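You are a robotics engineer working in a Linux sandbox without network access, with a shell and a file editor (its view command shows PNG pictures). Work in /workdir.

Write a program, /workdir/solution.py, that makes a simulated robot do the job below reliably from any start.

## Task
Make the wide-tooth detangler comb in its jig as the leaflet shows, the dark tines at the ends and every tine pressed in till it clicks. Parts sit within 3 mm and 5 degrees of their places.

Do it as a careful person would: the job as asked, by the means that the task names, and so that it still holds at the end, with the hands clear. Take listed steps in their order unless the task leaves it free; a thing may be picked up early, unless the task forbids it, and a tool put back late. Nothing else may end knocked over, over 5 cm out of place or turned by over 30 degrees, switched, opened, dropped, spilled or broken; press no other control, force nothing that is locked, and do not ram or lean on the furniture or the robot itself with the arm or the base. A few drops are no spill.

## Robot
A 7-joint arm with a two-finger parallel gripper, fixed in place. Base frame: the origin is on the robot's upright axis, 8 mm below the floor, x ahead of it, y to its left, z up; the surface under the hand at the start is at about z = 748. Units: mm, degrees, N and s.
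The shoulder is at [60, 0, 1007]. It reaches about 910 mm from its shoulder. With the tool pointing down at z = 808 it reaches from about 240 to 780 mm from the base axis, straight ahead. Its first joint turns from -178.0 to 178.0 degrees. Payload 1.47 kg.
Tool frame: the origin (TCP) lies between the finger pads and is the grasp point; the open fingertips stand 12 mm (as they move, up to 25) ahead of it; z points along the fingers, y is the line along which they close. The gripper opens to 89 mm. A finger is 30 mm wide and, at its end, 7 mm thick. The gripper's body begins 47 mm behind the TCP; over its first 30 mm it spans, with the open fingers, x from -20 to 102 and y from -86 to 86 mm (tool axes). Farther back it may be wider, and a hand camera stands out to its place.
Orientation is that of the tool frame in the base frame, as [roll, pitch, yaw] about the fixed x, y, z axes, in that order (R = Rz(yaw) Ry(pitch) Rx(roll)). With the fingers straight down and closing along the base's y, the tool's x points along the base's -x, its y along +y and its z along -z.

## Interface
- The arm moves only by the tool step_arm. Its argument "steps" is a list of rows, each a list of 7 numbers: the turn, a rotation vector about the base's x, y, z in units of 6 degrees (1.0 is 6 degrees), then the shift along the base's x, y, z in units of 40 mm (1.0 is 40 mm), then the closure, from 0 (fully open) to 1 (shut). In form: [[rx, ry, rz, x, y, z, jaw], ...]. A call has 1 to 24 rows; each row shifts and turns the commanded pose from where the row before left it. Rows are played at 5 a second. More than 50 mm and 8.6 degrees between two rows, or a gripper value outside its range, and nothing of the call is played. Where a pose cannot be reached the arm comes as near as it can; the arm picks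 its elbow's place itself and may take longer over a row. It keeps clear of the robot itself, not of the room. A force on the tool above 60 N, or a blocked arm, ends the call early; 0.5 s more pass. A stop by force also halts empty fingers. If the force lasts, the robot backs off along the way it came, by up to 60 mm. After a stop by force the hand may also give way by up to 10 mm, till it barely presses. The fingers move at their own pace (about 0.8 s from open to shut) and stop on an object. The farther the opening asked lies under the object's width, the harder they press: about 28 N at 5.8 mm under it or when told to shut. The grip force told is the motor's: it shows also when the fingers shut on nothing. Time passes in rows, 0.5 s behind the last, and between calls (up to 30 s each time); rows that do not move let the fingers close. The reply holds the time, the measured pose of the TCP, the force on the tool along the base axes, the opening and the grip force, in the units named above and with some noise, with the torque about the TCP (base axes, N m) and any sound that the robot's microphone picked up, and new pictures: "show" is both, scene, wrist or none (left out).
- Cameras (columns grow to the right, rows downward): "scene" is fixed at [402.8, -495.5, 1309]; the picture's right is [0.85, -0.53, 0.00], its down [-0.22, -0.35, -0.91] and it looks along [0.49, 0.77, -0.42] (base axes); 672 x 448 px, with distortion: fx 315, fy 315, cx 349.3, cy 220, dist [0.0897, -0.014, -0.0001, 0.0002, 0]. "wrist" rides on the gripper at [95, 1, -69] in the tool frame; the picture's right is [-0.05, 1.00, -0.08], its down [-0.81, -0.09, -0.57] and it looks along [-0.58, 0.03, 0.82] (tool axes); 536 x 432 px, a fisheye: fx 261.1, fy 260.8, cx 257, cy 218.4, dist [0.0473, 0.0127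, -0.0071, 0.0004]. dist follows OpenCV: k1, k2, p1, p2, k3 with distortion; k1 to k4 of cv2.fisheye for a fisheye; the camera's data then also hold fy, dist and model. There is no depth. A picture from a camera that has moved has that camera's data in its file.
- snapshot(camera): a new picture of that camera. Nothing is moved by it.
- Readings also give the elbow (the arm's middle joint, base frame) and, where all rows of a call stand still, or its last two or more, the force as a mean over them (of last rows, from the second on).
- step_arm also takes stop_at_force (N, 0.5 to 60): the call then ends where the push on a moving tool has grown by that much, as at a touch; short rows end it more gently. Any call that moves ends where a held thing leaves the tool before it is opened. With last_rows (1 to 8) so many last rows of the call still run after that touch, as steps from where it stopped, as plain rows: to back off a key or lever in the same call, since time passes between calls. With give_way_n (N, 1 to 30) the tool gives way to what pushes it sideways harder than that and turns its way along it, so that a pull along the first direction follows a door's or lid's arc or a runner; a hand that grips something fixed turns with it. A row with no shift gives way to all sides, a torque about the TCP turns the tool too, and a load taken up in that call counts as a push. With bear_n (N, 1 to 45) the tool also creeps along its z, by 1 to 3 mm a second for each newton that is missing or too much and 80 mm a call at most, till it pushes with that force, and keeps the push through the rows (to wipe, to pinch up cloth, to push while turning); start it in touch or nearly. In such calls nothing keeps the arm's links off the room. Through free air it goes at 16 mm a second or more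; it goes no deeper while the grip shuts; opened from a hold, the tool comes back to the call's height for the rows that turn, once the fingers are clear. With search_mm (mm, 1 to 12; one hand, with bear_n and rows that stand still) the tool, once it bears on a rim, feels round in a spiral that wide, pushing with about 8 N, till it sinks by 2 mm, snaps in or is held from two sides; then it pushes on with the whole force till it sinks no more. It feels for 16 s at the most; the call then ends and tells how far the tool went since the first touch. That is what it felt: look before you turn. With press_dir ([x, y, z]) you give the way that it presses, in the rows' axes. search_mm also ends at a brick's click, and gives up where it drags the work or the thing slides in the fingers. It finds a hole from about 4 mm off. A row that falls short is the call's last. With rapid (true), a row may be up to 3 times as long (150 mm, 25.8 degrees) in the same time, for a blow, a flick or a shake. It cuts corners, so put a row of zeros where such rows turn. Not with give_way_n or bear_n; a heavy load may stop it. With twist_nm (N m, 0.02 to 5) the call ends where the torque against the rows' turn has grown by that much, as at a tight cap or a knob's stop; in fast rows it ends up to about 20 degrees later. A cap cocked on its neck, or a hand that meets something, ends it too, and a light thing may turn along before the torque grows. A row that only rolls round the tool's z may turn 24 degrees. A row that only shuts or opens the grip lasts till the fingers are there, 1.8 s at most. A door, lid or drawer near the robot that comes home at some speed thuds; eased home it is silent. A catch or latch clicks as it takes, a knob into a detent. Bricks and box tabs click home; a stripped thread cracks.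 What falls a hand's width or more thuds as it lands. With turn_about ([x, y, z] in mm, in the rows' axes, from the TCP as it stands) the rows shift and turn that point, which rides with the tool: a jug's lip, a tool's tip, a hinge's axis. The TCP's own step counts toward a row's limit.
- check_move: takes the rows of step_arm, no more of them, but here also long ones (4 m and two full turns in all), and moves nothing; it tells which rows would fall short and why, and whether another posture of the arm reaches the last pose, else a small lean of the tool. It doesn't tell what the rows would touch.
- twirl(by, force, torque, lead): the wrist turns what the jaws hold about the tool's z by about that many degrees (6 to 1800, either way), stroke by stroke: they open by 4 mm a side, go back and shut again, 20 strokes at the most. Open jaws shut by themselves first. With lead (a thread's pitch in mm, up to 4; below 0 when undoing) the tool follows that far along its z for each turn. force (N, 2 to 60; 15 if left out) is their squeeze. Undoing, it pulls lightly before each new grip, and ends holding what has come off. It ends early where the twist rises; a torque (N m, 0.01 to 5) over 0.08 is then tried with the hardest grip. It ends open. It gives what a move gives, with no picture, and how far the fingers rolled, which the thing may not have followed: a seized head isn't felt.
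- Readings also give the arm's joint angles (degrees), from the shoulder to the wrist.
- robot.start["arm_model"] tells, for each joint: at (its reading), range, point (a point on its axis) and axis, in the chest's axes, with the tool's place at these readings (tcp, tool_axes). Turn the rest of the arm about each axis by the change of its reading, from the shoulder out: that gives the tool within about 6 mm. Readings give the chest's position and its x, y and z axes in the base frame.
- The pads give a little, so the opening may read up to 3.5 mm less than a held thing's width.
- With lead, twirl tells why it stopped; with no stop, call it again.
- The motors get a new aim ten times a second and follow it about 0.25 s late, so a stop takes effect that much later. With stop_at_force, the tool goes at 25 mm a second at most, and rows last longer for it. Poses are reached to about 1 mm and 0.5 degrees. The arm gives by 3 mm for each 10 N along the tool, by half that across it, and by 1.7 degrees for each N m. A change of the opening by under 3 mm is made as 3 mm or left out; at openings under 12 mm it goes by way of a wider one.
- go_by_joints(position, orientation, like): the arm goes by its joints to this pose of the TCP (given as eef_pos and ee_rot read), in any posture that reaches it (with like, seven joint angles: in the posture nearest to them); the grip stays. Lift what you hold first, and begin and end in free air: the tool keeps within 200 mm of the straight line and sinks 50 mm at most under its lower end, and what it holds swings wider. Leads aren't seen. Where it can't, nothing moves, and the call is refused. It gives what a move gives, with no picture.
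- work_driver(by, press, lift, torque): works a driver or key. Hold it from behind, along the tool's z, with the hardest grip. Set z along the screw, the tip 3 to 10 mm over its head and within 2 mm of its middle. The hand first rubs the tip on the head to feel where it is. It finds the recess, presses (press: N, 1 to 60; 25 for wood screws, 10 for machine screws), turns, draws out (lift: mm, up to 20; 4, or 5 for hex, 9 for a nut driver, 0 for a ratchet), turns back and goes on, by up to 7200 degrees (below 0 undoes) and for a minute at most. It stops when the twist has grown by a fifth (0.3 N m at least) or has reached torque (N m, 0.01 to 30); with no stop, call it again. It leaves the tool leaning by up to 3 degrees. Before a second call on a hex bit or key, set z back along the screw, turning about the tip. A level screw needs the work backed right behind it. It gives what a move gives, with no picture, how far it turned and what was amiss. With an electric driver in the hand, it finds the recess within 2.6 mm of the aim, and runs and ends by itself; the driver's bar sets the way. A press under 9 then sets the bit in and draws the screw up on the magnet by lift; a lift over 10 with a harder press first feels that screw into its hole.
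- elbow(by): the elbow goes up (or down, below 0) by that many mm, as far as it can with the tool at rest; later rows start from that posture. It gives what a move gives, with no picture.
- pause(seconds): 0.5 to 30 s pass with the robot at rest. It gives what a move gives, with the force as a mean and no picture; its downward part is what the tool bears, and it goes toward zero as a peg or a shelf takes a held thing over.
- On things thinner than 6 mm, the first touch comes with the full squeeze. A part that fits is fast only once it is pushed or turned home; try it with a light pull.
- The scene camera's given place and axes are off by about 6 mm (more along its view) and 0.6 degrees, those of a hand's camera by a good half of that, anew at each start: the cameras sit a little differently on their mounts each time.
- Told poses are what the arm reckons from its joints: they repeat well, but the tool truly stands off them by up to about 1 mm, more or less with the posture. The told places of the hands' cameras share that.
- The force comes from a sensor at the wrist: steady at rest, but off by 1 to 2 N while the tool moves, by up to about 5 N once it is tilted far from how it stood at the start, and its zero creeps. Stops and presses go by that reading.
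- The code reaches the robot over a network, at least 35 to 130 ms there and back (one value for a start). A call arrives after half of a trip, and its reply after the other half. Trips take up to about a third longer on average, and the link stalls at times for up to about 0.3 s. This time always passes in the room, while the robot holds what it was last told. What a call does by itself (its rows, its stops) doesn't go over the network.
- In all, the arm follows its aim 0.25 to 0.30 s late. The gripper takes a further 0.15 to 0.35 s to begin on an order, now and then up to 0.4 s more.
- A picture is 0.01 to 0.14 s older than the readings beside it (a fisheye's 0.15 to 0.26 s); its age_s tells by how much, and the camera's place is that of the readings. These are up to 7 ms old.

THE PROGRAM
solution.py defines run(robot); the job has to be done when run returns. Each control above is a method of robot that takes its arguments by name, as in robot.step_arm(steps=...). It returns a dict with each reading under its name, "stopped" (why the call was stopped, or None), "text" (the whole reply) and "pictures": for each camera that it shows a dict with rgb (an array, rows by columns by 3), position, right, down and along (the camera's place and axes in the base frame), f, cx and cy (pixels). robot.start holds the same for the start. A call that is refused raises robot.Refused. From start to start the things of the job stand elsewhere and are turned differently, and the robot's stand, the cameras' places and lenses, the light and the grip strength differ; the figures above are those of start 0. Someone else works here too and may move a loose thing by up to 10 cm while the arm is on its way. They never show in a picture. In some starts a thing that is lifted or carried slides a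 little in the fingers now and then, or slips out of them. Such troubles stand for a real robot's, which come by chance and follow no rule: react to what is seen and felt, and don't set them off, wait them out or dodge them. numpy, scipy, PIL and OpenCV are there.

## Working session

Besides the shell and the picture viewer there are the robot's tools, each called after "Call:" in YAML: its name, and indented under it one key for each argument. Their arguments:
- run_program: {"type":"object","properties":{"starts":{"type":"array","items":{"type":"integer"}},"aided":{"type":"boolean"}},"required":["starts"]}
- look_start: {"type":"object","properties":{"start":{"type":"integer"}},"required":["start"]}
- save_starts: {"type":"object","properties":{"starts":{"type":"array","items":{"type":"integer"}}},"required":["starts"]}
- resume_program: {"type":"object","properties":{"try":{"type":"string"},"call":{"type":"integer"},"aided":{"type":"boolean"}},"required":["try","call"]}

Start 0 reads:
time: 0.0
eef_pos: [419.0, 331.1, 1014.3]
ee_rot: [180.0, 0.0, -180.0]
force: [0.0, 0.0, 0.0]
torque: [0.0, 0.0, 0.0]
finger_gap: 88.8
finger_force: 0.0
joint angles: [40.9, 2.1, 1.8, 106.7, -0.1, 71.2, -137.3]
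elbow: [106.9, 42.9, 1297.9]
chest position: [0.2, -0.0, 1007.0]
chest axes: [[1.0, 0.0, 0.0], [0.0, 1.0, 0.0], [0.0, 0.0, 1.0]]
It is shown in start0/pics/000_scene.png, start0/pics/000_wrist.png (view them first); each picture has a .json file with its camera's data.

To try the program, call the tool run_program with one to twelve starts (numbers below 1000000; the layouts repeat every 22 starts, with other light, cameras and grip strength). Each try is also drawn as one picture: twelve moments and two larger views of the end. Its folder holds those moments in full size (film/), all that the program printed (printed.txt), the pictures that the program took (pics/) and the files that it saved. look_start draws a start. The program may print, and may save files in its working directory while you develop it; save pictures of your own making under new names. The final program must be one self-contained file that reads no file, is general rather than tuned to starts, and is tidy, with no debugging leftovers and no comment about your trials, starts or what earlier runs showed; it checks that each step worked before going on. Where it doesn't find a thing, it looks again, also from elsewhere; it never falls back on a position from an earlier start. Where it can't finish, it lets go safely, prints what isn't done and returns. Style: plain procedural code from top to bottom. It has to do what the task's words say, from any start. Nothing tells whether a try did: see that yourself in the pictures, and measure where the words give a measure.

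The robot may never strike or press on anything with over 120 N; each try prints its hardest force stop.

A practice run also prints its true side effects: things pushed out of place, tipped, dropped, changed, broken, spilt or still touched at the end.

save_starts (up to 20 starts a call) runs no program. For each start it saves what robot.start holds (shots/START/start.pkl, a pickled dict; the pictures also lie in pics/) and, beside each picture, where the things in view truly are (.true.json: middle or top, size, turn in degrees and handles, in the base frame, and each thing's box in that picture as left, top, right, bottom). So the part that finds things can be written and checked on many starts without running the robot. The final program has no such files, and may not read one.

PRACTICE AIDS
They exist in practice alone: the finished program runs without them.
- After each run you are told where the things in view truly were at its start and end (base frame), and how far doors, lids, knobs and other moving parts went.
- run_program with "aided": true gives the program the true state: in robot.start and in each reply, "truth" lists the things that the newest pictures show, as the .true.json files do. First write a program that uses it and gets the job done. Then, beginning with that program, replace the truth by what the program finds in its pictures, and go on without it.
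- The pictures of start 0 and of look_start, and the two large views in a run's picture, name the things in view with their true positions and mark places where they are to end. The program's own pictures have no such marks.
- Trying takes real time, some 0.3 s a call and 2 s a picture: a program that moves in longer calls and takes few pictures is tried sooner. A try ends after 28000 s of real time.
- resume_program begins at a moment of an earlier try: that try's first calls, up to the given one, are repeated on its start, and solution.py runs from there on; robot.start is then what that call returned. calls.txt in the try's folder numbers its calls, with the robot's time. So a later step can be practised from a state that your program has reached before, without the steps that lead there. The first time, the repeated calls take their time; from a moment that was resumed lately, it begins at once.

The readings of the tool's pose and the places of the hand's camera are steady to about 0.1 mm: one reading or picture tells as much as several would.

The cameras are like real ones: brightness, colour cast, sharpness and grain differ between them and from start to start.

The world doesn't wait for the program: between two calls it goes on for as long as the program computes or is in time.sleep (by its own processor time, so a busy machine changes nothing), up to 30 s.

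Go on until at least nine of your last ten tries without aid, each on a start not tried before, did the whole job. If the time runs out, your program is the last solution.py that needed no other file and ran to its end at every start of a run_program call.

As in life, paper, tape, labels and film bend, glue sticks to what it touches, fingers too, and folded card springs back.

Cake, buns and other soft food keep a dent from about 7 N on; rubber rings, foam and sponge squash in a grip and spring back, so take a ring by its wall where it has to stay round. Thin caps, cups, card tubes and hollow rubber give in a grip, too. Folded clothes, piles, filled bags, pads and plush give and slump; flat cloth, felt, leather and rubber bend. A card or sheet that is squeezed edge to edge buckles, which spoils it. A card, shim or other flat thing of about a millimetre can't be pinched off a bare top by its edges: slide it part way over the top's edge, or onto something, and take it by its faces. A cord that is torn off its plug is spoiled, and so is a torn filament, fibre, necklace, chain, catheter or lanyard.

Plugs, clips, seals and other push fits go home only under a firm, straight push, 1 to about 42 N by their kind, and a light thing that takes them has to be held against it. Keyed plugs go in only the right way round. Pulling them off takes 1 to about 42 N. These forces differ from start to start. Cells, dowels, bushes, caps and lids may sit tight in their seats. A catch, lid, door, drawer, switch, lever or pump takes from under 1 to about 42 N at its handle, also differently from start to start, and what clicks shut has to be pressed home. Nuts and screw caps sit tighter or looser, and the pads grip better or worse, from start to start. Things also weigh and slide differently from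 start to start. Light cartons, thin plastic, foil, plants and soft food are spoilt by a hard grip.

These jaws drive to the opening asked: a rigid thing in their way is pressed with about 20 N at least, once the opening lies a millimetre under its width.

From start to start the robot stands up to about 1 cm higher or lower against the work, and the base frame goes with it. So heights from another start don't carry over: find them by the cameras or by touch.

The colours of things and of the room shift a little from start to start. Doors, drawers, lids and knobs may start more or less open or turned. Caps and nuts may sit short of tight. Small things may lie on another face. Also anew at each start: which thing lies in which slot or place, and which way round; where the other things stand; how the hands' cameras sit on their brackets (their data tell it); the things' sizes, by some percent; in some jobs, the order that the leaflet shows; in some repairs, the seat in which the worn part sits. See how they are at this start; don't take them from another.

```bash
cd /workdir; ls -laR . | head -50; cat start0/pics/*.json; nproc; free -g
```

```text
.:
total 16
drwxr-xr-x  4 agent agent 4096 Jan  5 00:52 .
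drwxr-xr-x 22 root  root  4096 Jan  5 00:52 ..
drwxr-xr-x  2 agent agent 4096 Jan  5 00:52 pics
drwxr-xr-x  3 agent agent 4096 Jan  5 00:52 start0

./pics:
total 8
drwxr-xr-x 2 agent agent 4096 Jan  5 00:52 .
drwxr-xr-x 4 agent agent 4096 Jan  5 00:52 ..

./start0:
total 12
drwxr-xr-x 3 agent agent 4096 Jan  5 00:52 .
drwxr-xr-x 4 agent agent 4096 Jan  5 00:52 ..
drwxr-xr-x 2 agent agent 4096 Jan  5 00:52 pics

./start0/pics:
total 724
drwxr-xr-x 2 agent agent   4096 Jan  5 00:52 .
drwxr-xr-x 3 agent agent   4096 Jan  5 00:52 ..
-rw-r--r-- 1 agent agent    274 Jan  1  1970 000_scene.json
-rw-r--r-- 1 agent agent 439266 Jan  1  1970 000_scene.png
-rw-r--r-- 1 agent agent    271 Jan  1  1970 000_wrist.json
-rw-r--r-- 1 agent agent 280827 Jan  1  1970 000_wrist.png
{"position": [402.8, -495.5, 1309.0], "right": [0.8452, -0.5344, 0.0], "down": [-0.2224, -0.3517, -0.9093], "along": [0.4859, 0.7686, -0.4161], "f": 315.0, "cx": 349.3, "cy": 220.0, "fy": 315.0, "dist": [0.0897, -0.014, -0.0001, 0.0002, 0], "model": "radial", "age_s": 0.07}{"position": [324.3, 331.3, 1083.8], "right": [0.0549, 0.9955, 0.0772], "down": [0.8145, -0.0893, 0.5732], "along": [0.5776, 0.0315, -0.8157], "f": 261.1, "cx": 257.0, "cy": 218.4, "fy": 260.8, "dist": [0.0473, 0.0127, -0.0071, 0.0004], "model": "fisheye", "age_s": 0.19}2
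               total        used        free      shared  buff/cache   available
Mem:               3           0           3           0           0           3
Swap:              0           0           0
```

View /workdir/start0/pics/000_scene.png

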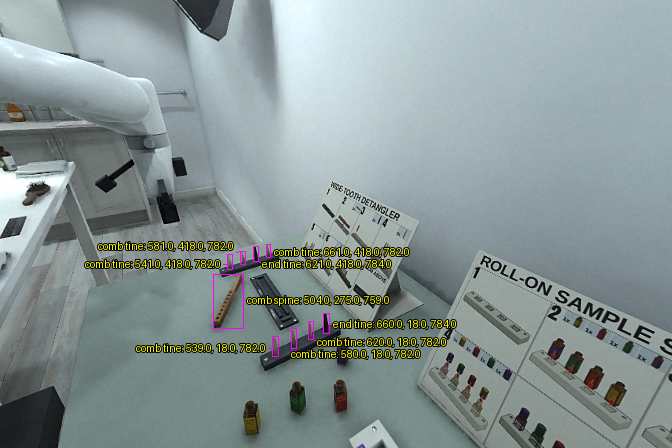

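View /workdir/start0/pics/000_wrist.png

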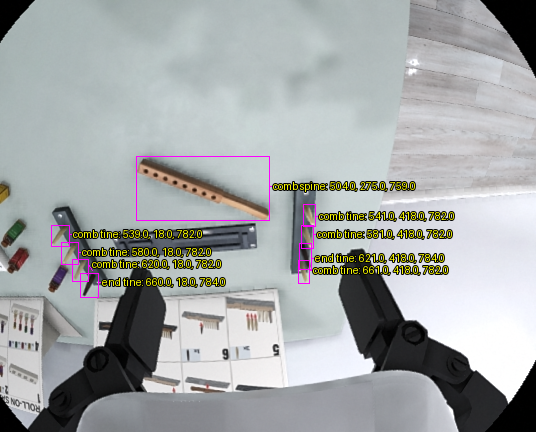

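Call:
save_starts:
  starts: [0,1,2,3,4,5,6,7,8,9,10,11]

```text
shots/0: start.pkl, pics/000_scene.true.json, pics/000_wrist.true.json
shots/1: start.pkl, pics/000_scene.true.json, pics/000_wrist.true.json
shots/2: start.pkl, pics/000_scene.true.json, pics/000_wrist.true.json
shots/3: start.pkl, pics/000_scene.true.json, pics/000_wrist.true.json
shots/4: start.pkl, pics/000_scene.true.json, pics/000_wrist.true.json
shots/5: start.pkl, pics/000_scene.true.json, pics/000_wrist.true.json
shots/6: start.pkl, pics/000_scene.true.json, pics/000_wrist.true.json
shots/7: start.pkl, pics/000_scene.true.json, pics/000_wrist.true.json
shots/8: start.pkl, pics/000_scene.true.json, pics/000_wrist.true.json
shots/9: start.pkl, pics/000_scene.true.json, pics/000_wrist.true.json
shots/10: start.pkl, pics/000_scene.true.json, pics/000_wrist.true.json
shots/11: start.pkl, pics/000_scene.true.json, pics/000_wrist.true.json
```

Call:
look_start:
  start: 1

```text
time: 0.0
eef_pos: [456.2, -79.6, 1037.8]
ee_rot: [-180.0, 0.0, -179.9]
force: [0.0, 0.0, 0.0]
torque: [0.0, 0.0, 0.0]
finger_gap: 88.8
finger_force: 0.0
joint angles: [-97.8, -47.2, 61.3, 117.3, 40.0, 90.1, 133.4]
elbow: [132.1, 189.9, 1225.1]
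chest position: [-0.0, -0.1, 1007.2]
chest axes: [[1.0, 0.0005, 0.0], [-0.0005, 1.0, 0.0], [0.0, 0.0, 1.0]]
pictures: runs/002_start1/pics/000_scene.png, runs/002_start1/pics/000_wrist.png
```

```bash
cd /workdir; ls -R shots/0 runs; cat shots/0/pics/000_wrist.true.json; echo; python3 -c "
import pickle
d=pickle.load(open('shots/0/start.pkl','rb'))
for k,v in d.items():
    if k!='pictures': print(k,v)
for k,v in d['pictures'].items():
    print(k,{a:(b if a!='rgb' else b.shape) for a,b in v.items()})
"; python3 -c "import cv2,scipy,numpy,sys;print(cv2.__version__,scipy.__version__,numpy.__version__,sys.version)"; pip list 2>/dev/null
```

```text
runs:
002_start1

runs/002_start1:
pics

runs/002_start1/pics:
000_scene.json
000_scene.png
000_wrist.json
000_wrist.png

shots/0:
pics
start.pkl

shots/0/pics:
000_scene.json
000_scene.png
000_scene.true.json
000_wrist.json
000_wrist.png
000_wrist.true.json
{"time_s": 0.0, "things": [{"name": "comb spine", "centre": [504.0, 275.0, 759.0], "size": [201.0, 15.0, 22.0], "yaw": 59.0, "tilt": 0, "foot_top_z": [748.0, 769.0], "box": [136, 156, 269, 220]}, {"name": "end tine", "centre": [621.0, 418.0, 784.0], "size": [11.0, 11.0, 61.0], "yaw": -90.0, "tilt": 0, "foot_top_z": [753.0, 815.0], "box": [299, 243, 311, 269]}, {"name": "comb tine", "centre": [541.0, 418.0, 782.0], "size": [9.0, 9.0, 57.0], "yaw": -90.0, "tilt": 0, "foot_top_z": [753.0, 811.0], "box": [303, 204, 315, 226]}, {"name": "comb tine", "centre": [581.0, 418.0, 782.0], "size": [9.0, 9.0, 57.0], "yaw": -90.0, "tilt": 0, "foot_top_z": [753.0, 811.0], "box": [301, 225, 313, 248]}, {"name": "comb tine", "centre": [661.0, 418.0, 782.0], "size": [9.0, 9.0, 57.0], "yaw": -90.0, "tilt": 0, "foot_top_z": [753.0, 811.0], "box": [298, 260, 309, 283]}, {"name": "comb tine", "centre":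 [539.0, 18.0, 782.0], "size": [9.0, 9.0, 57.0], "yaw": -90.0, "tilt": 0, "foot_top_z": [753.0, 811.0], "box": [51, 225, 69, 246]}, {"name": "comb tine", "centre": [620.0, 18.0, 782.0], "size": [9.0, 9.0, 57.0], "yaw": -90.0, "tilt": 0, "foot_top_z": [753.0, 811.0], "box": [72, 259, 88, 281]}, {"name": "comb tine", "centre": [580.0, 18.0, 782.0], "size": [9.0, 9.0, 57.0], "yaw": -90.0, "tilt": 0, "foot_top_z": [753.0, 811.0], "box": [61, 242, 78, 264]}, {"name": "end tine", "centre": [660.0, 18.0, 784.0], "size": [11.0, 11.0, 61.0], "yaw": -90.0, "tilt": 0, "foot_top_z": [753.0, 815.0], "box": [80, 273, 98, 297]}]}
stopped None
text time: 0.0
eef_pos: [419.0, 331.1, 1014.3]
ee_rot: [180.0, 0.0, -180.0]
force: [0.0, 0.0, 0.0]
torque: [0.0, 0.0, 0.0]
finger_gap: 88.8
finger_force: 0.0
joint angles: [40.9, 2.1, 1.8, 106.7, -0.1, 71.2, -137.3]
elbow: [106.9, 42.9, 1297.9]
chest position: [0.2, -0.0, 1007.0]
chest axes: [[1.0, 0.0, 0.0], [0.0, 1.0, 0.0], [0.0, 0.0, 1.0]]
time 0.0
eef_pos [419.0, 331.1, 1014.3]
ee_rot [180.0, 0.0, -180.0]
force [0.0, 0.0, 0.0]
torque [0.0, 0.0, 0.0]
finger_gap 88.8
finger_force 0.0
joint angles [40.9, 2.1, 1.8, 106.7, -0.1, 71.2, -137.3]
elbow [106.9, 42.9, 1297.9]
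chest position [0.2, -0.0, 1007.0]
chest axes [[1.0, 0.0, 0.0], [0.0, 1.0, 0.0], [0.0, 0.0, 1.0]]
arm_model {'at': [40.92, 2.07, 1.78, 106.69, -0.07, 71.21, -137.3], 'range': [[-175.0, 175.0], [-116.0, 118.0], [-175.0, 175.0], [-3.0, 181.0], [-175.0, 175.0], [-95.0, 178.0], [-175.0, 175.0]], 'point': [[60.0, 0.0, 0.0], [60.0, 0.0, 0.0], [68.0, 6.9, 292.8], [106.6, 42.5, 290.9], [363.2, 279.4, 254.1], [363.2, 279.4, 254.1], [419.1, 331.0, 157.1]], 'axis': [[0.0, 0.0, 1.0], [-0.655, 0.7557, 0.0], [0.0273, 0.0237, 0.9993], [-0.6781, 0.735, 0.0011], [0.6956, 0.6423, -0.3217], [-0.6784, 0.7347, 0.0], [0.0003, 0.0002, -1.0]], 'slides': [False, False, False, False, False, False, False], 'tcp': [419.1, 331.0, 7.3], 'tool_axes': [[-1.0, -0.0002, -0.0003], [-0.0002, 1.0, 0.0002], [0.0003, 0.0002, -1.0]]}
scene {'position': array([ 402.8, -495.5, 1309. ]), 'right': array([ 0.8452, -0.5344,  0.    ]), 'down': array([-0.2224, -0.3517, -0.9093]), 'along': array([ 0.4859,  0.7686, -0.4161]), 'f': 315.0, 'cx': 349.3, 'cy': 220.0, 'fy': 315.0, 'dist': array([ 0.0897, -0.014 , -0.0001,  0.0002,  0.    ]), 'model': 'radial', 'age_s': 0.07, 'rgb': (448, 672, 3)}
wrist {'position': array([ 324.3,  331.3, 1083.8]), 'right': array([0.0549, 0.9955, 0.0772]), 'down': array([ 0.8145, -0.0893,  0.5732]), 'along': array([ 0.5776,  0.0315, -0.8157]), 'f': 261.1, 'cx': 257.0, 'cy': 218.4, 'fy': 260.8, 'dist': array([ 0.0473,  0.0127, -0.0071,  0.0004]), 'model': 'fisheye', 'age_s': 0.19, 'rgb': (432, 536, 3)}
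4.12.0 1.16.1 2.3.5 3.13.15 (main, Aug  5 2026, 12:25:43) [GCC 15.3.0]
```

View /workdir/runs/002_start1/pics/000_scene.png

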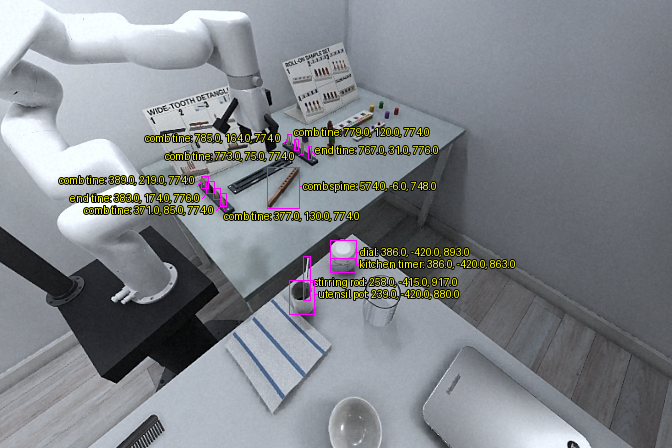

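View /workdir/runs/002_start1/pics/000_wrist.png

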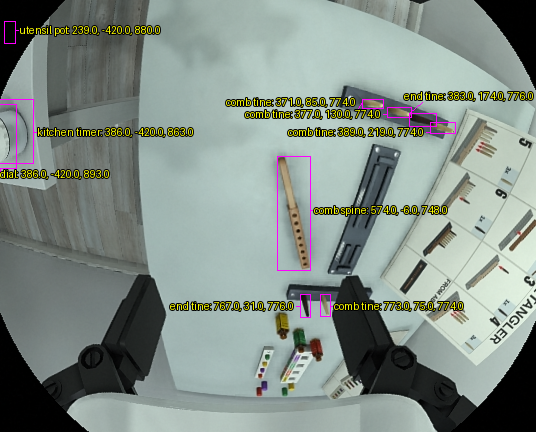

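Call:
save_starts:
  starts: [12,13,14,15,16,17,18,19,20,21]

```text
shots/12: start.pkl, pics/000_scene.true.json, pics/000_wrist.true.json
shots/13: start.pkl, pics/000_scene.true.json, pics/000_wrist.true.json
shots/14: start.pkl, pics/000_scene.true.json, pics/000_wrist.true.json
shots/15: start.pkl, pics/000_scene.true.json, pics/000_wrist.true.json
shots/16: start.pkl, pics/000_scene.true.json, pics/000_wrist.true.json
shots/17: start.pkl, pics/000_scene.true.json, pics/000_wrist.true.json
shots/18: start.pkl, pics/000_scene.true.json, pics/000_wrist.true.json
shots/19: start.pkl, pics/000_scene.true.json, pics/000_wrist.true.json
shots/20: start.pkl, pics/000_scene.true.json, pics/000_wrist.true.json
shots/21: start.pkl, pics/000_scene.true.json, pics/000_wrist.true.json
```

```bash
cd /workdir; mkdir -p dev tmp; cat > dev/mont.py <<'E'
import pickle,cv2,numpy as np,json
def mont(ims,cols):
    h=max(i.shape[0] for i in ims);w=max(i.shape[1] for i in ims)
    rows=(len(ims)+cols-1)//cols
    M=np.zeros((rows*h,cols*w,3),np.uint8)
    for k,i in enumerate(ims):
        M[k//cols*h:k//cols*h+i.shape[0],k%cols*w:k%cols*w+i.shape[1]]=i
    return M
if __name__=='__main__':
  for cam in ['wrist','scene']:
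    for g in range(2):
        ims=[]
        for s in range(g*12,min(22,g*12+12)):
            d=pickle.load(open(f'shots/{s}/start.pkl','rb'))
            i=d['pictures'][cam]['rgb'][...,::-1].copy()
            cv2.putText(i,str(s),(10,30),0,1,(0,0,255),2)
            ims.append(i)
        cv2.imwrite(f'tmp/{cam}{g}.jpg',mont(ims,4 if cam=='wrist' else 3))
  for s in range(22):
    d=pickle.load(open(f'shots/{s}/start.pkl','rb'))
    print(s,d['eef_pos'],d['ee_rot'],d['joint angles'])
    T={}
    for cam in ['wrist','scene']:
        for t in json.load(open(f'shots/{s}/pics/000_{cam}.true.json'))['things']:
            T[tuple(t['centre'])]=t
    for t in T.values():
        if t['name']=='comb spine': print('   ',t['centre'],t['size'],t['yaw'],t['tilt'],t['foot_top_z'])
    print('   ',[(t['name'][0],*map(int,t['centre'][:2])) for t in T.values() if 'tine' in t['name']], {(t['name'][0],*t['size'],*t['foot_top_z']) for t in T.values() if 'tine' in t['name']})
E
python3 dev/mont.py
```

```text
0 [419.0, 331.1, 1014.3] [180.0, 0.0, -180.0] [40.9, 2.1, 1.8, 106.7, -0.1, 71.2, -137.3]
    [504.0, 275.0, 759.0] [201.0, 15.0, 22.0] 59.0 0 [748.0, 769.0]
    [('e', 621, 418), ('c', 541, 418), ('c', 581, 418), ('c', 661, 418), ('c', 539, 18), ('c', 620, 18), ('c', 580, 18), ('e', 660, 18)] {('c', 9.0, 9.0, 57.0, 753.0, 811.0), ('e', 11.0, 11.0, 61.0, 753.0, 815.0)}
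1 [456.2, -79.6, 1037.8] [-180.0, 0.0, -179.9] [-97.8, -47.2, 61.3, 117.3, 40.0, 90.1, 133.4]
    [574.0, -6.0, 748.0] [225.0, 17.0, 25.0] -164.0 0 [735.0, 760.0]
    [('e', 767, 31), ('c', 371, 85), ('c', 773, 75), ('c', 389, 219), ('c', 377, 130), ('c', 779, 120), ('c', 785, 164), ('e', 383, 174)] {('c', 10.0, 10.0, 64.0, 742.0, 806.0), ('e', 12.0, 12.0, 69.0, 742.0, 810.0)}
2 [220.9, 347.3, 1044.0] [180.0, 0.0, -179.9] [62.6, -18.8, 2.2, 123.2, 0.7, 75.5, -115.6]
    [550.0, 148.0, 760.0] [212.0, 16.0, 23.0] 69.0 0 [748.0, 771.0]
    [('e', 737, 366), ('c', 611, 378), ('c', 653, 374), ('c', 695, 370), ('c', 574, -21), ('c', 659, -28), ('c', 701, -32), ('e', 617, -25)] {('e', 11.0, 11.0, 65.0, 754.0, 819.0), ('c', 9.0, 9.0, 61.0, 754.0, 815.0)}
3 [-1.4, -462.7, 1001.4] [-180.0, 0.0, 180.0] [-97.4, -1.8, -0.1, 113.2, 0.0, 68.5, 82.5]
    [281.0, -524.0, 757.0] [202.0, 15.0, 22.0] 8.0 0 [746.0, 768.0]
    [('e', 498, -562), ('c', 490, -481), ('c', 494, -522), ('c', 96, -563), ('c', 92, -522), ('c', 100, -603), ('c', 105, -643), ('e', 502, -602)] {('e', 11.0, 11.0, 62.0, 752.0, 814.0), ('c', 9.0, 9.0, 58.0, 752.0, 810.0)}
4 [463.1, 3.8, 998.7] [-180.0, 0.1, 180.0] [87.1, 60.8, -116.7, 121.5, 51.6, 94.5, 137.0]
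    [773.0, -104.0, 757.0] [200.0, 15.0, 22.0] 124.0 0 [746.0, 768.0]
    [('e', 397, -400), ('c', 695, -132), ('c', 748, -191), ('c', 775, -221), ('c', 424, -429), ('c', 451, -459), ('c', 478, -489), ('e', 721, -162)] {('e', 10.0, 10.0, 61.0, 752.0, 813.0), ('c', 9.0, 9.0, 57.0, 752.0, 809.0)}
5 [429.3, 318.1, 1038.6] [179.9, 0.0, 179.9] [38.7, 1.5, 2.1, 103.4, 0.0, 75.0, -139.1]
    [548.0, 119.0, 747.0] [208.0, 16.0, 23.0] -85.0 0 [736.0, 759.0]
    [('e', 677, 304), ('c', 718, 296), ('c', 680, -104), ('c', 759, 288), ('c', 558, -80), ('c', 599, -88), ('c', 639, -96), ('e', 637, 312)] {('e', 11.0, 11.0, 63.0, 742.0, 805.0), ('c', 9.0, 9.0, 60.0, 742.0, 801.0)}
6 [147.3, 407.1, 979.9] [-180.0, 0.0, 180.0] [77.3, -10.5, 0.5, 126.1, 0.1, 64.4, -102.2]
    [448.0, 184.0, 745.0] [210.0, 16.0, 23.0] 133.0 0 [734.0, 757.0]
    [('e', 642, 475), ('c', 517, 471), ('c', 559, 472), ('c', 600, 473), ('c', 530, 71), ('c', 614, 74), ('c', 656, 75), ('e', 572, 72)] {('c', 9.0, 9.0, 60.0, 740.0, 800.0), ('e', 11.0, 11.0, 64.0, 740.0, 804.0)}
7 [414.2, 337.0, 1041.3] [180.0, 0.0, 180.0] [42.3, 1.8, 1.3, 102.6, -0.1, 75.6, -136.4]
    [676.0, 196.0, 743.0] [200.0, 15.0, 22.0] -91.0 0 [732.0, 754.0]
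    [('e', 552, 27), ('c', 526, 426), ('c', 566, 428), ('c', 646, 434), ('c', 606, 431), ('c', 592, 29), ('c', 672, 34), ('e', 632, 32)] {('c', 9.0, 9.0, 57.0, 738.0, 795.0), ('e', 10.0, 10.0, 61.0, 738.0, 799.0)}
8 [448.6, -291.1, 997.1] [180.0, 0.1, 179.9] [-44.8, 1.9, 8.0, 109.7, -0.3, 68.3, 143.5]
    [40.0, -465.0, 751.0] [202.0, 15.0, 22.0] -67.0 0 [740.0, 762.0]
    [('e', 532, -473), ('c', 522, -434), ('c', 542, -512), ('c', 552, -552), ('c', 135, -533), ('c', 155, -612), ('c', 165, -651), ('e', 145, -572)] {('e', 11.0, 11.0, 62.0, 746.0, 808.0), ('c', 9.0, 9.0, 58.0, 746.0, 804.0)}
9 [458.4, 59.3, 991.0] [179.8, -0.2, 179.9] [90.7, -43.8, -64.6, 124.4, -39.1, 80.7, -138.4]
    [469.0, -153.0, 761.0] [207.0, 16.0, 23.0] -56.0 0 [750.0, 772.0]
    [('e', 835, -152), ('c', 748, -64), ('c', 777, -94), ('c', 806, -123), ('c', 464, -346), ('c', 493, -375), ('c', 551, -434), ('e', 522, -405)] {('c', 9.0, 9.0, 59.0, 756.0, 815.0), ('e', 11.0, 11.0, 63.0, 756.0, 819.0)}
10 [423.2, 325.7, 1015.6] [180.0, 0.0, 180.0] [39.6, 2.0, 2.4, 106.6, -0.1, 71.4, -138.0]
    [592.0, 177.0, 760.0] [218.0, 17.0, 24.0] 101.0 0 [748.0, 772.0]
    [('e', 633, -127), ('c', 651, 282), ('c', 693, 271), ('c', 777, 248), ('c', 549, -105), ('c', 591, -116), ('c', 735, 259), ('e', 675, -138)] {('e', 11.0, 11.0, 66.0, 754.0, 821.0), ('c', 10.0, 10.0, 62.0, 754.0, 816.0)}
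11 [419.9, -202.8, 1083.5] [180.0, 0.0, -180.0] [-43.6, -13.0, 12.4, 111.2, 2.8, 81.6, 148.1]
    [711.0, 181.0, 751.0] [225.0, 17.0, 25.0] 84.0 0 [739.0, 763.0]
    [('e', 637, 399), ('c', 547, 401), ('c', 592, 400), ('c', 682, 398), ('c', 538, 1), ('c', 628, -1), ('c', 583, 0), ('e', 673, -2)] {('c', 10.0, 10.0, 64.0, 745.0, 809.0), ('e', 12.0, 12.0, 69.0, 745.0, 814.0)}
12 [368.8, 386.6, 1077.2] [179.9, 0.0, 179.9] [50.6, 3.1, 0.8, 95.2, 0.0, 81.6, -128.5]
    [284.0, 197.0, 753.0] [210.0, 16.0, 23.0] 67.0 0 [741.0, 764.0]
    [('e', 338, 169), ('c', 330, 44), ('c', 333, 85), ('c', 335, 127), ('c', 730, 20), ('c', 735, 104), ('c', 737, 146), ('e', 732, 62)] {('c', 9.0, 9.0, 60.0, 747.0, 807.0), ('e', 11.0, 11.0, 64.0, 747.0, 811.0)}
13 [294.7, -241.9, 977.3] [-180.0, 0.0, -180.0] [-45.9, -26.4, 0.0, 140.5, 0.0, 66.0, 134.1]
    [483.0, 74.0, 748.0] [204.0, 16.0, 22.0] -9.0 0 [736.0, 759.0]
    [('e', 753, 232), ('c', 634, 261), ('c', 674, 252), ('c', 540, -128), ('c', 713, 242), ('c', 619, -147), ('c', 580, -137), ('e', 659, -156)] {('e', 11.0, 11.0, 62.0, 742.0, 804.0), ('c', 9.0, 9.0, 58.0, 742.0, 801.0)}
14 [212.8, 398.7, 1024.5] [-180.0, 0.0, 180.0] [68.6, -9.9, 0.4, 118.1, 0.1, 71.7, -111.0]
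    [448.0, 251.0, 747.0] [206.0, 16.0, 22.0] -54.0 0 [736.0, 759.0]
    [('e', 627, 393), ('c', 544, 394), ('c', 585, 394), ('c', 668, 393), ('c', 581, -6), ('c', 623, -7), ('c', 664, -7), ('e', 540, -6)] {('e', 11.0, 11.0, 63.0, 742.0, 805.0), ('c', 9.0, 9.0, 59.0, 742.0, 801.0)}
15 [419.7, 139.8, 999.1] [-180.0, 0.0, 179.9] [71.2, -24.6, -43.2, 128.6, -17.6, 70.7, -143.3]
    [361.0, -65.0, 759.0] [200.0, 15.0, 22.0] -37.0 0 [748.0, 770.0]
    [('e', 656, -37), ('c', 577, -31), ('c', 607, 368), ('c', 687, 362), ('c', 567, 371), ('c', 647, 365), ('c', 616, -34), ('e', 537, -28)] {('c', 9.0, 9.0, 57.0, 754.0, 811.0), ('e', 11.0, 11.0, 61.0, 754.0, 815.0)}
16 [396.6, 238.3, 1077.2] [-180.0, 0.0, 179.9] [46.5, -13.1, -9.8, 112.4, -2.2, 80.5, -142.6]
    [397.0, 140.0, 743.0] [194.0, 15.0, 21.0] 159.0 0 [733.0, 754.0]
    [('e', 549, -39), ('c', 586, 359), ('c', 625, 356), ('c', 587, -42), ('c', 664, 352), ('c', 626, -46), ('c', 665, -50), ('e', 702, 349)] {('c', 9.0, 9.0, 55.0, 738.0, 794.0), ('e', 10.0, 10.0, 59.0, 738.0, 798.0)}
17 [449.8, 112.0, 1028.8] [179.9, 0.1, 179.8] [96.0, -39.7, -61.0, 119.3, -34.2, 83.7, -134.0]
    [383.0, 202.0, 756.0] [205.0, 16.0, 22.0] 121.0 0 [745.0, 767.0]
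    [('e', 641, 439), ('c', 518, 436), ('c', 568, 37), ('c', 600, 438), ('c', 527, 36), ('c', 609, 38), ('c', 650, 39), ('e', 559, 437)] {('c', 9.0, 9.0, 59.0, 751.0, 809.0), ('e', 11.0, 11.0, 63.0, 751.0, 813.0)}
18 [311.3, 317.7, 1060.4] [180.0, 0.0, -180.0] [50.3, -14.4, 1.2, 116.7, 0.3, 77.8, -128.6]
    [427.0, 70.0, 753.0] [196.0, 15.0, 21.0] 138.0 0 [742.0, 764.0]
    [('e', 621, 364), ('c', 582, 369), ('c', 659, 360), ('c', 576, -33), ('c', 537, -29), ('c', 615, -38), ('c', 654, -42), ('e', 698, 355)] {('e', 10.0, 10.0, 60.0, 748.0, 808.0), ('c', 9.0, 9.0, 56.0, 748.0, 804.0)}
19 [492.0, -154.6, 978.1] [180.0, 0.0, 179.9] [-21.2, -2.4, 1.5, 117.9, 0.1, 64.5, 160.3]
    [481.0, 276.0, 743.0] [215.0, 16.0, 23.0] 60.0 0 [731.0, 755.0]
    [('e', 665, 68), ('c', 580, 66), ('c', 570, 466), ('c', 656, 468), ('c', 613, 467), ('c', 537, 65), ('c', 622, 67), ('e', 527, 465)] {('e', 11.0, 11.0, 65.0, 737.0, 803.0), ('c', 9.0, 9.0, 61.0, 737.0, 799.0)}
20 [212.3, 459.9, 1075.1] [180.0, 0.0, -179.9] [71.2, 1.1, 0.4, 97.9, 0.0, 81.0, -108.4]
    [429.0, 318.0, 741.0] [202.0, 15.0, 22.0] -65.0 0 [730.0, 752.0]
    [('e', 715, 337), ('c', 594, 351), ('c', 590, -51), ('c', 674, 342), ('c', 549, -47), ('c', 630, -56), ('c', 670, -60), ('e', 634, 346)] {('c', 9.0, 9.0, 58.0, 736.0, 794.0), ('e', 11.0, 11.0, 62.0, 736.0, 797.0)}
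21 [385.1, 256.7, 1085.3] [180.0, 0.0, 180.0] [41.5, -12.4, -2.8, 110.6, -0.7, 81.8, -141.2]
    [447.0, 61.0, 750.0] [210.0, 16.0, 23.0] 45.0 0 [739.0, 762.0]
    [('e', 624, -85), ('c', 589, 323), ('c', 631, 318), ('c', 582, -80), ('c', 541, -75), ('c', 672, 312), ('c', 666, -90), ('e', 714, 307)] {('c', 9.0, 9.0, 60.0, 745.0, 805.0), ('e', 11.0, 11.0, 64.0, 745.0, 809.0)}
```

View /workdir/tmp/wrist0.jpg

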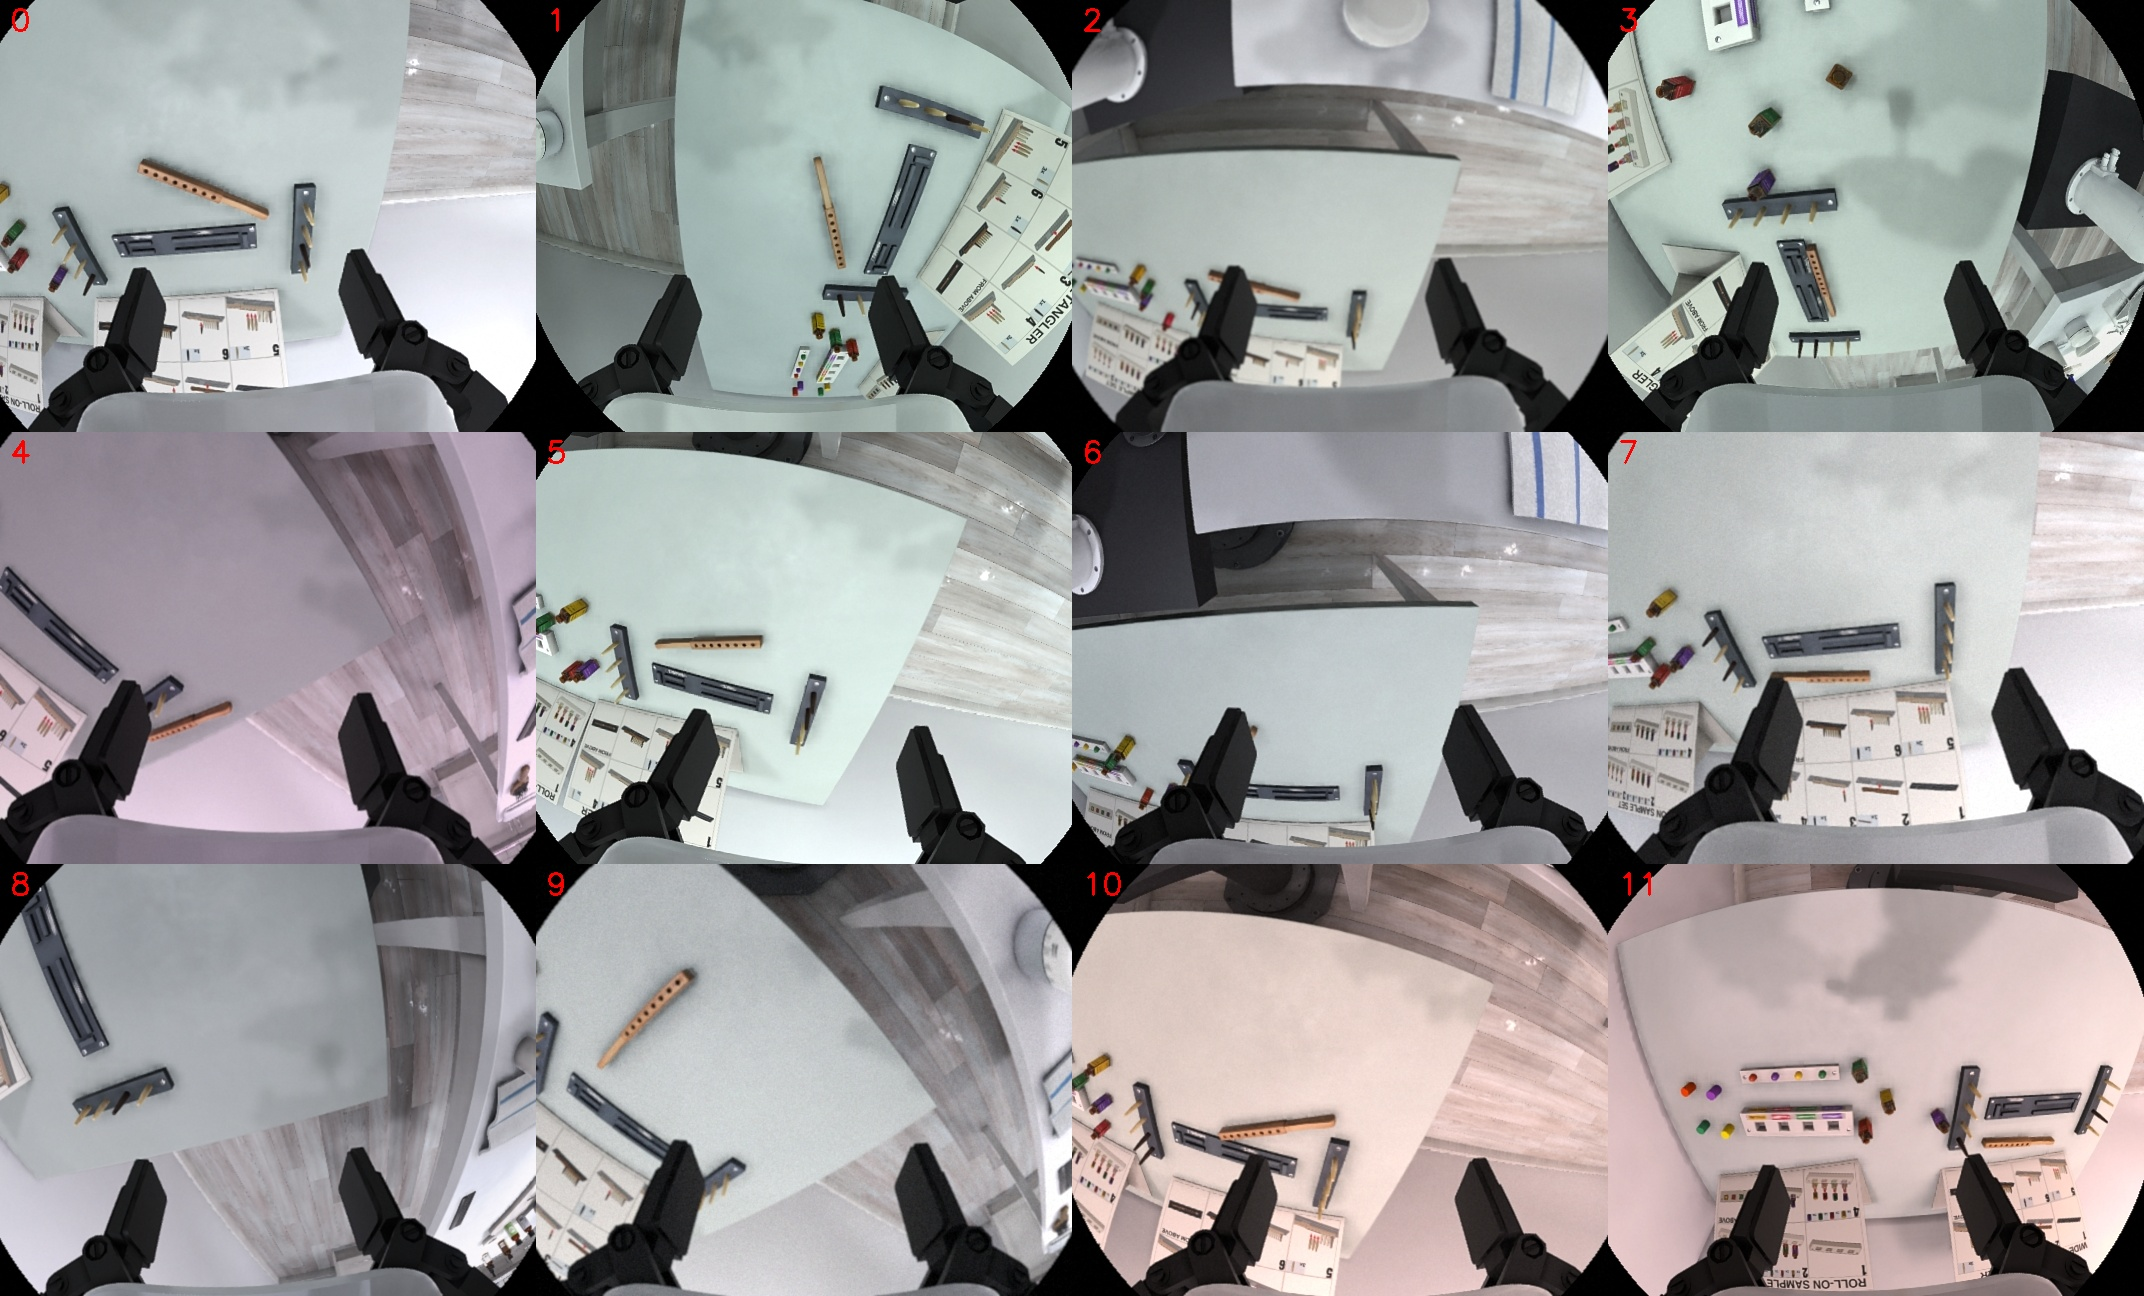

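View /workdir/tmp/wrist1.jpg

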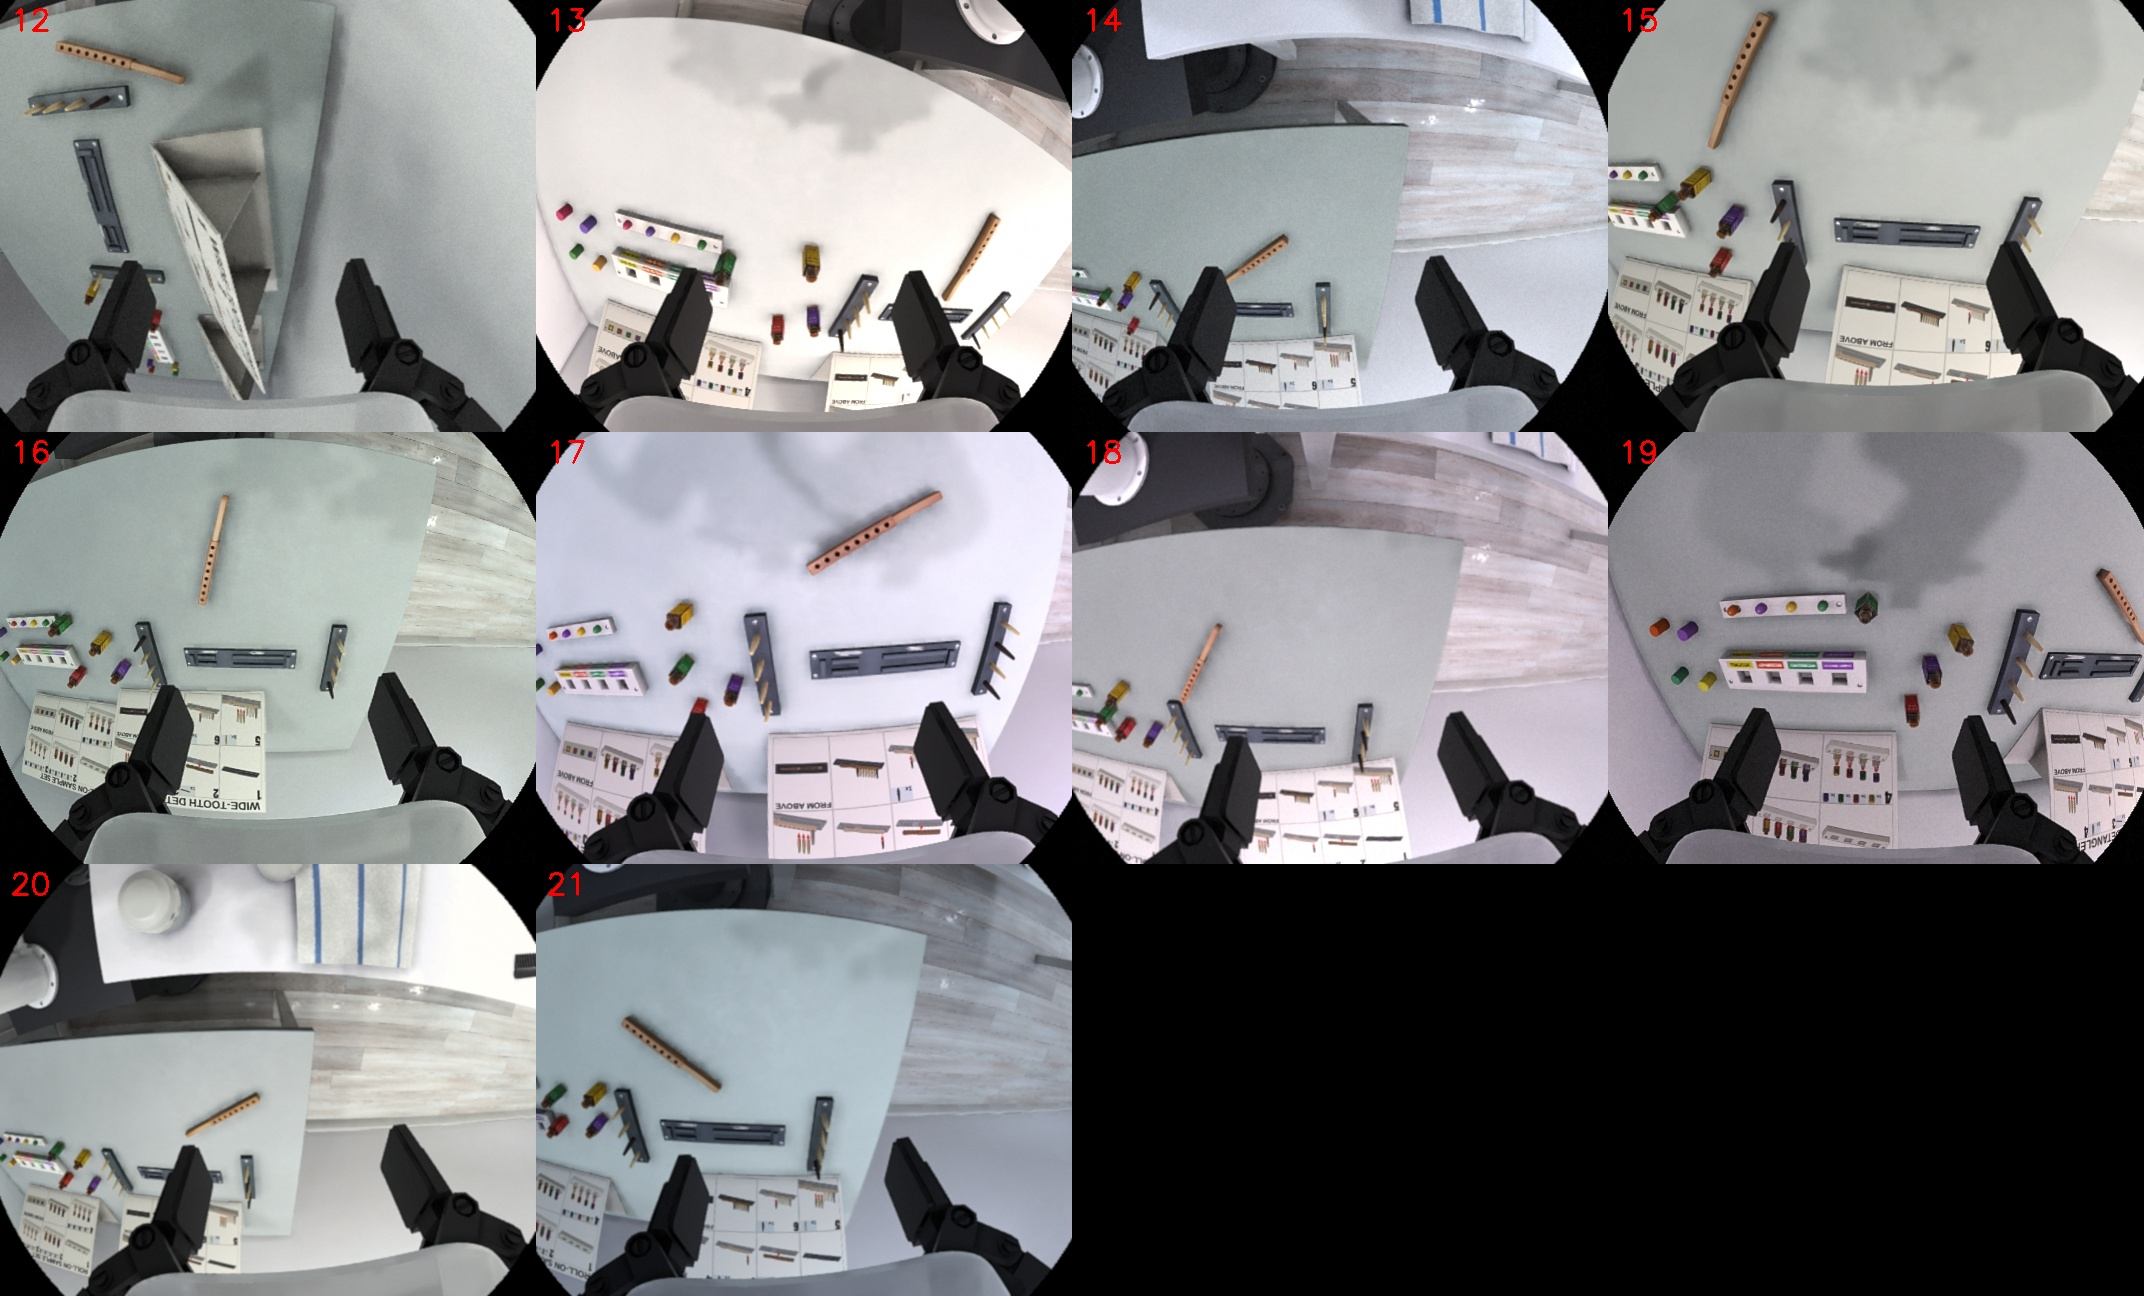

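View /workdir/tmp/scene0.jpg

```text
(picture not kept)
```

View /workdir/tmp/scene1.jpg

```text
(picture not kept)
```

```bash
cd /workdir; cat > dev/base.py <<'E'
import numpy as np, cv2, pickle
from scipy.spatial.transform import Rotation as Rot
S={}
def rot(r): return Rot.from_euler('xyz',r['ee_rot'],degrees=True).as_matrix()
def tool(head,tilt=0):
    return (Rot.from_euler('z',head,degrees=True)*Rot.from_euler('y',-tilt,degrees=True)).as_matrix()@np.diag([-1.,1,-1])
def init(robot):
    S['r']=robot.start; S['p']=np.array(robot.start['eef_pos']); S['R']=rot(robot.start); S['jaw']=0; S['robot']=robot; S['pics']=[]
def move(p,R=None,jaw=None,step=40,show='none',hold=0,**kw):
    R=S['R'] if R is None else R
    if jaw is not None: S['jaw']=jaw
    d=np.array(p,float)-S['p']; w=Rot.from_matrix(R@S['R'].T).as_rotvec(degrees=True)
    n=int(max(1,np.ceil(np.linalg.norm(d)/step),np.ceil(np.linalg.norm(w)/8)))
    rows=[[*(w/n/6),*(d/n/40),S['jaw']]]*n+[[0]*6+[S['jaw']]]*hold
    rows=[[float(x) for x in r] for r in rows]
    for i in range(0,len(rows),24):
        r=S['robot'].step_arm(steps=rows[i:i+24],**kw)
        if r['stopped']: break
    S['p']=np.array(p,float);S['R']=R;S['r']=r
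    if r['stopped']: S['p']=np.array(r['eef_pos'])
    print('move',np.round(p,1),'->',r['eef_pos'],r['ee_rot'],r['force'],r['finger_gap'],r['stopped'])
    return r
def snap(cam='wrist'):
    r=S['robot'].snapshot(camera=cam)
    pic=r['pictures'][cam]; pic['eef_pos']=S['r']['eef_pos'];pic['ee_rot']=S['r']['ee_rot'];pic['truth']=r.get('truth')
    S['pics'].append(pic); pickle.dump(S['pics'],open('pics.pkl','wb'))
    return r
E
cat dev/base.py > solution.py; cat >> solution.py <<'E'
def run(robot):
    init(robot)
    r=move([600,218,1050],tool(0,20)); print(r['text']); print(r.keys()); r=snap(); print(r['text'],r.keys())
    for y in (290,150):
      for z,x in ((1010,720),(900,680)):
        move([x,y,z],tool(0,30)); snap()
    move([600,218,900],tool(0,0)); snap()
    move([600,218,830],tool(0,0)); snap()
    move([620,280,810],tool(0,0)); snap()
    move([620,150,810],tool(0,0)); snap()
    move([640,218,880],tool(0,-20)); snap()
    move([520,275,880],tool(0,0)); 
    move([520,275,820],tool(-31,0)); snap()
    move([520,275,900],tool(0,0)); 
    move([600,418,900],tool(90,0)); snap()
    move([600,430,850],tool(90,0)); snap()
    move([600,420,850],tool(90,30)); snap()
    move([600,218,900],tool(90,0)); snap()
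    move([600,218,820],tool(90,0)); snap()
    move([600,218,900],tool(90,0)); snap('scene')
E
```

```text
(no output)
```

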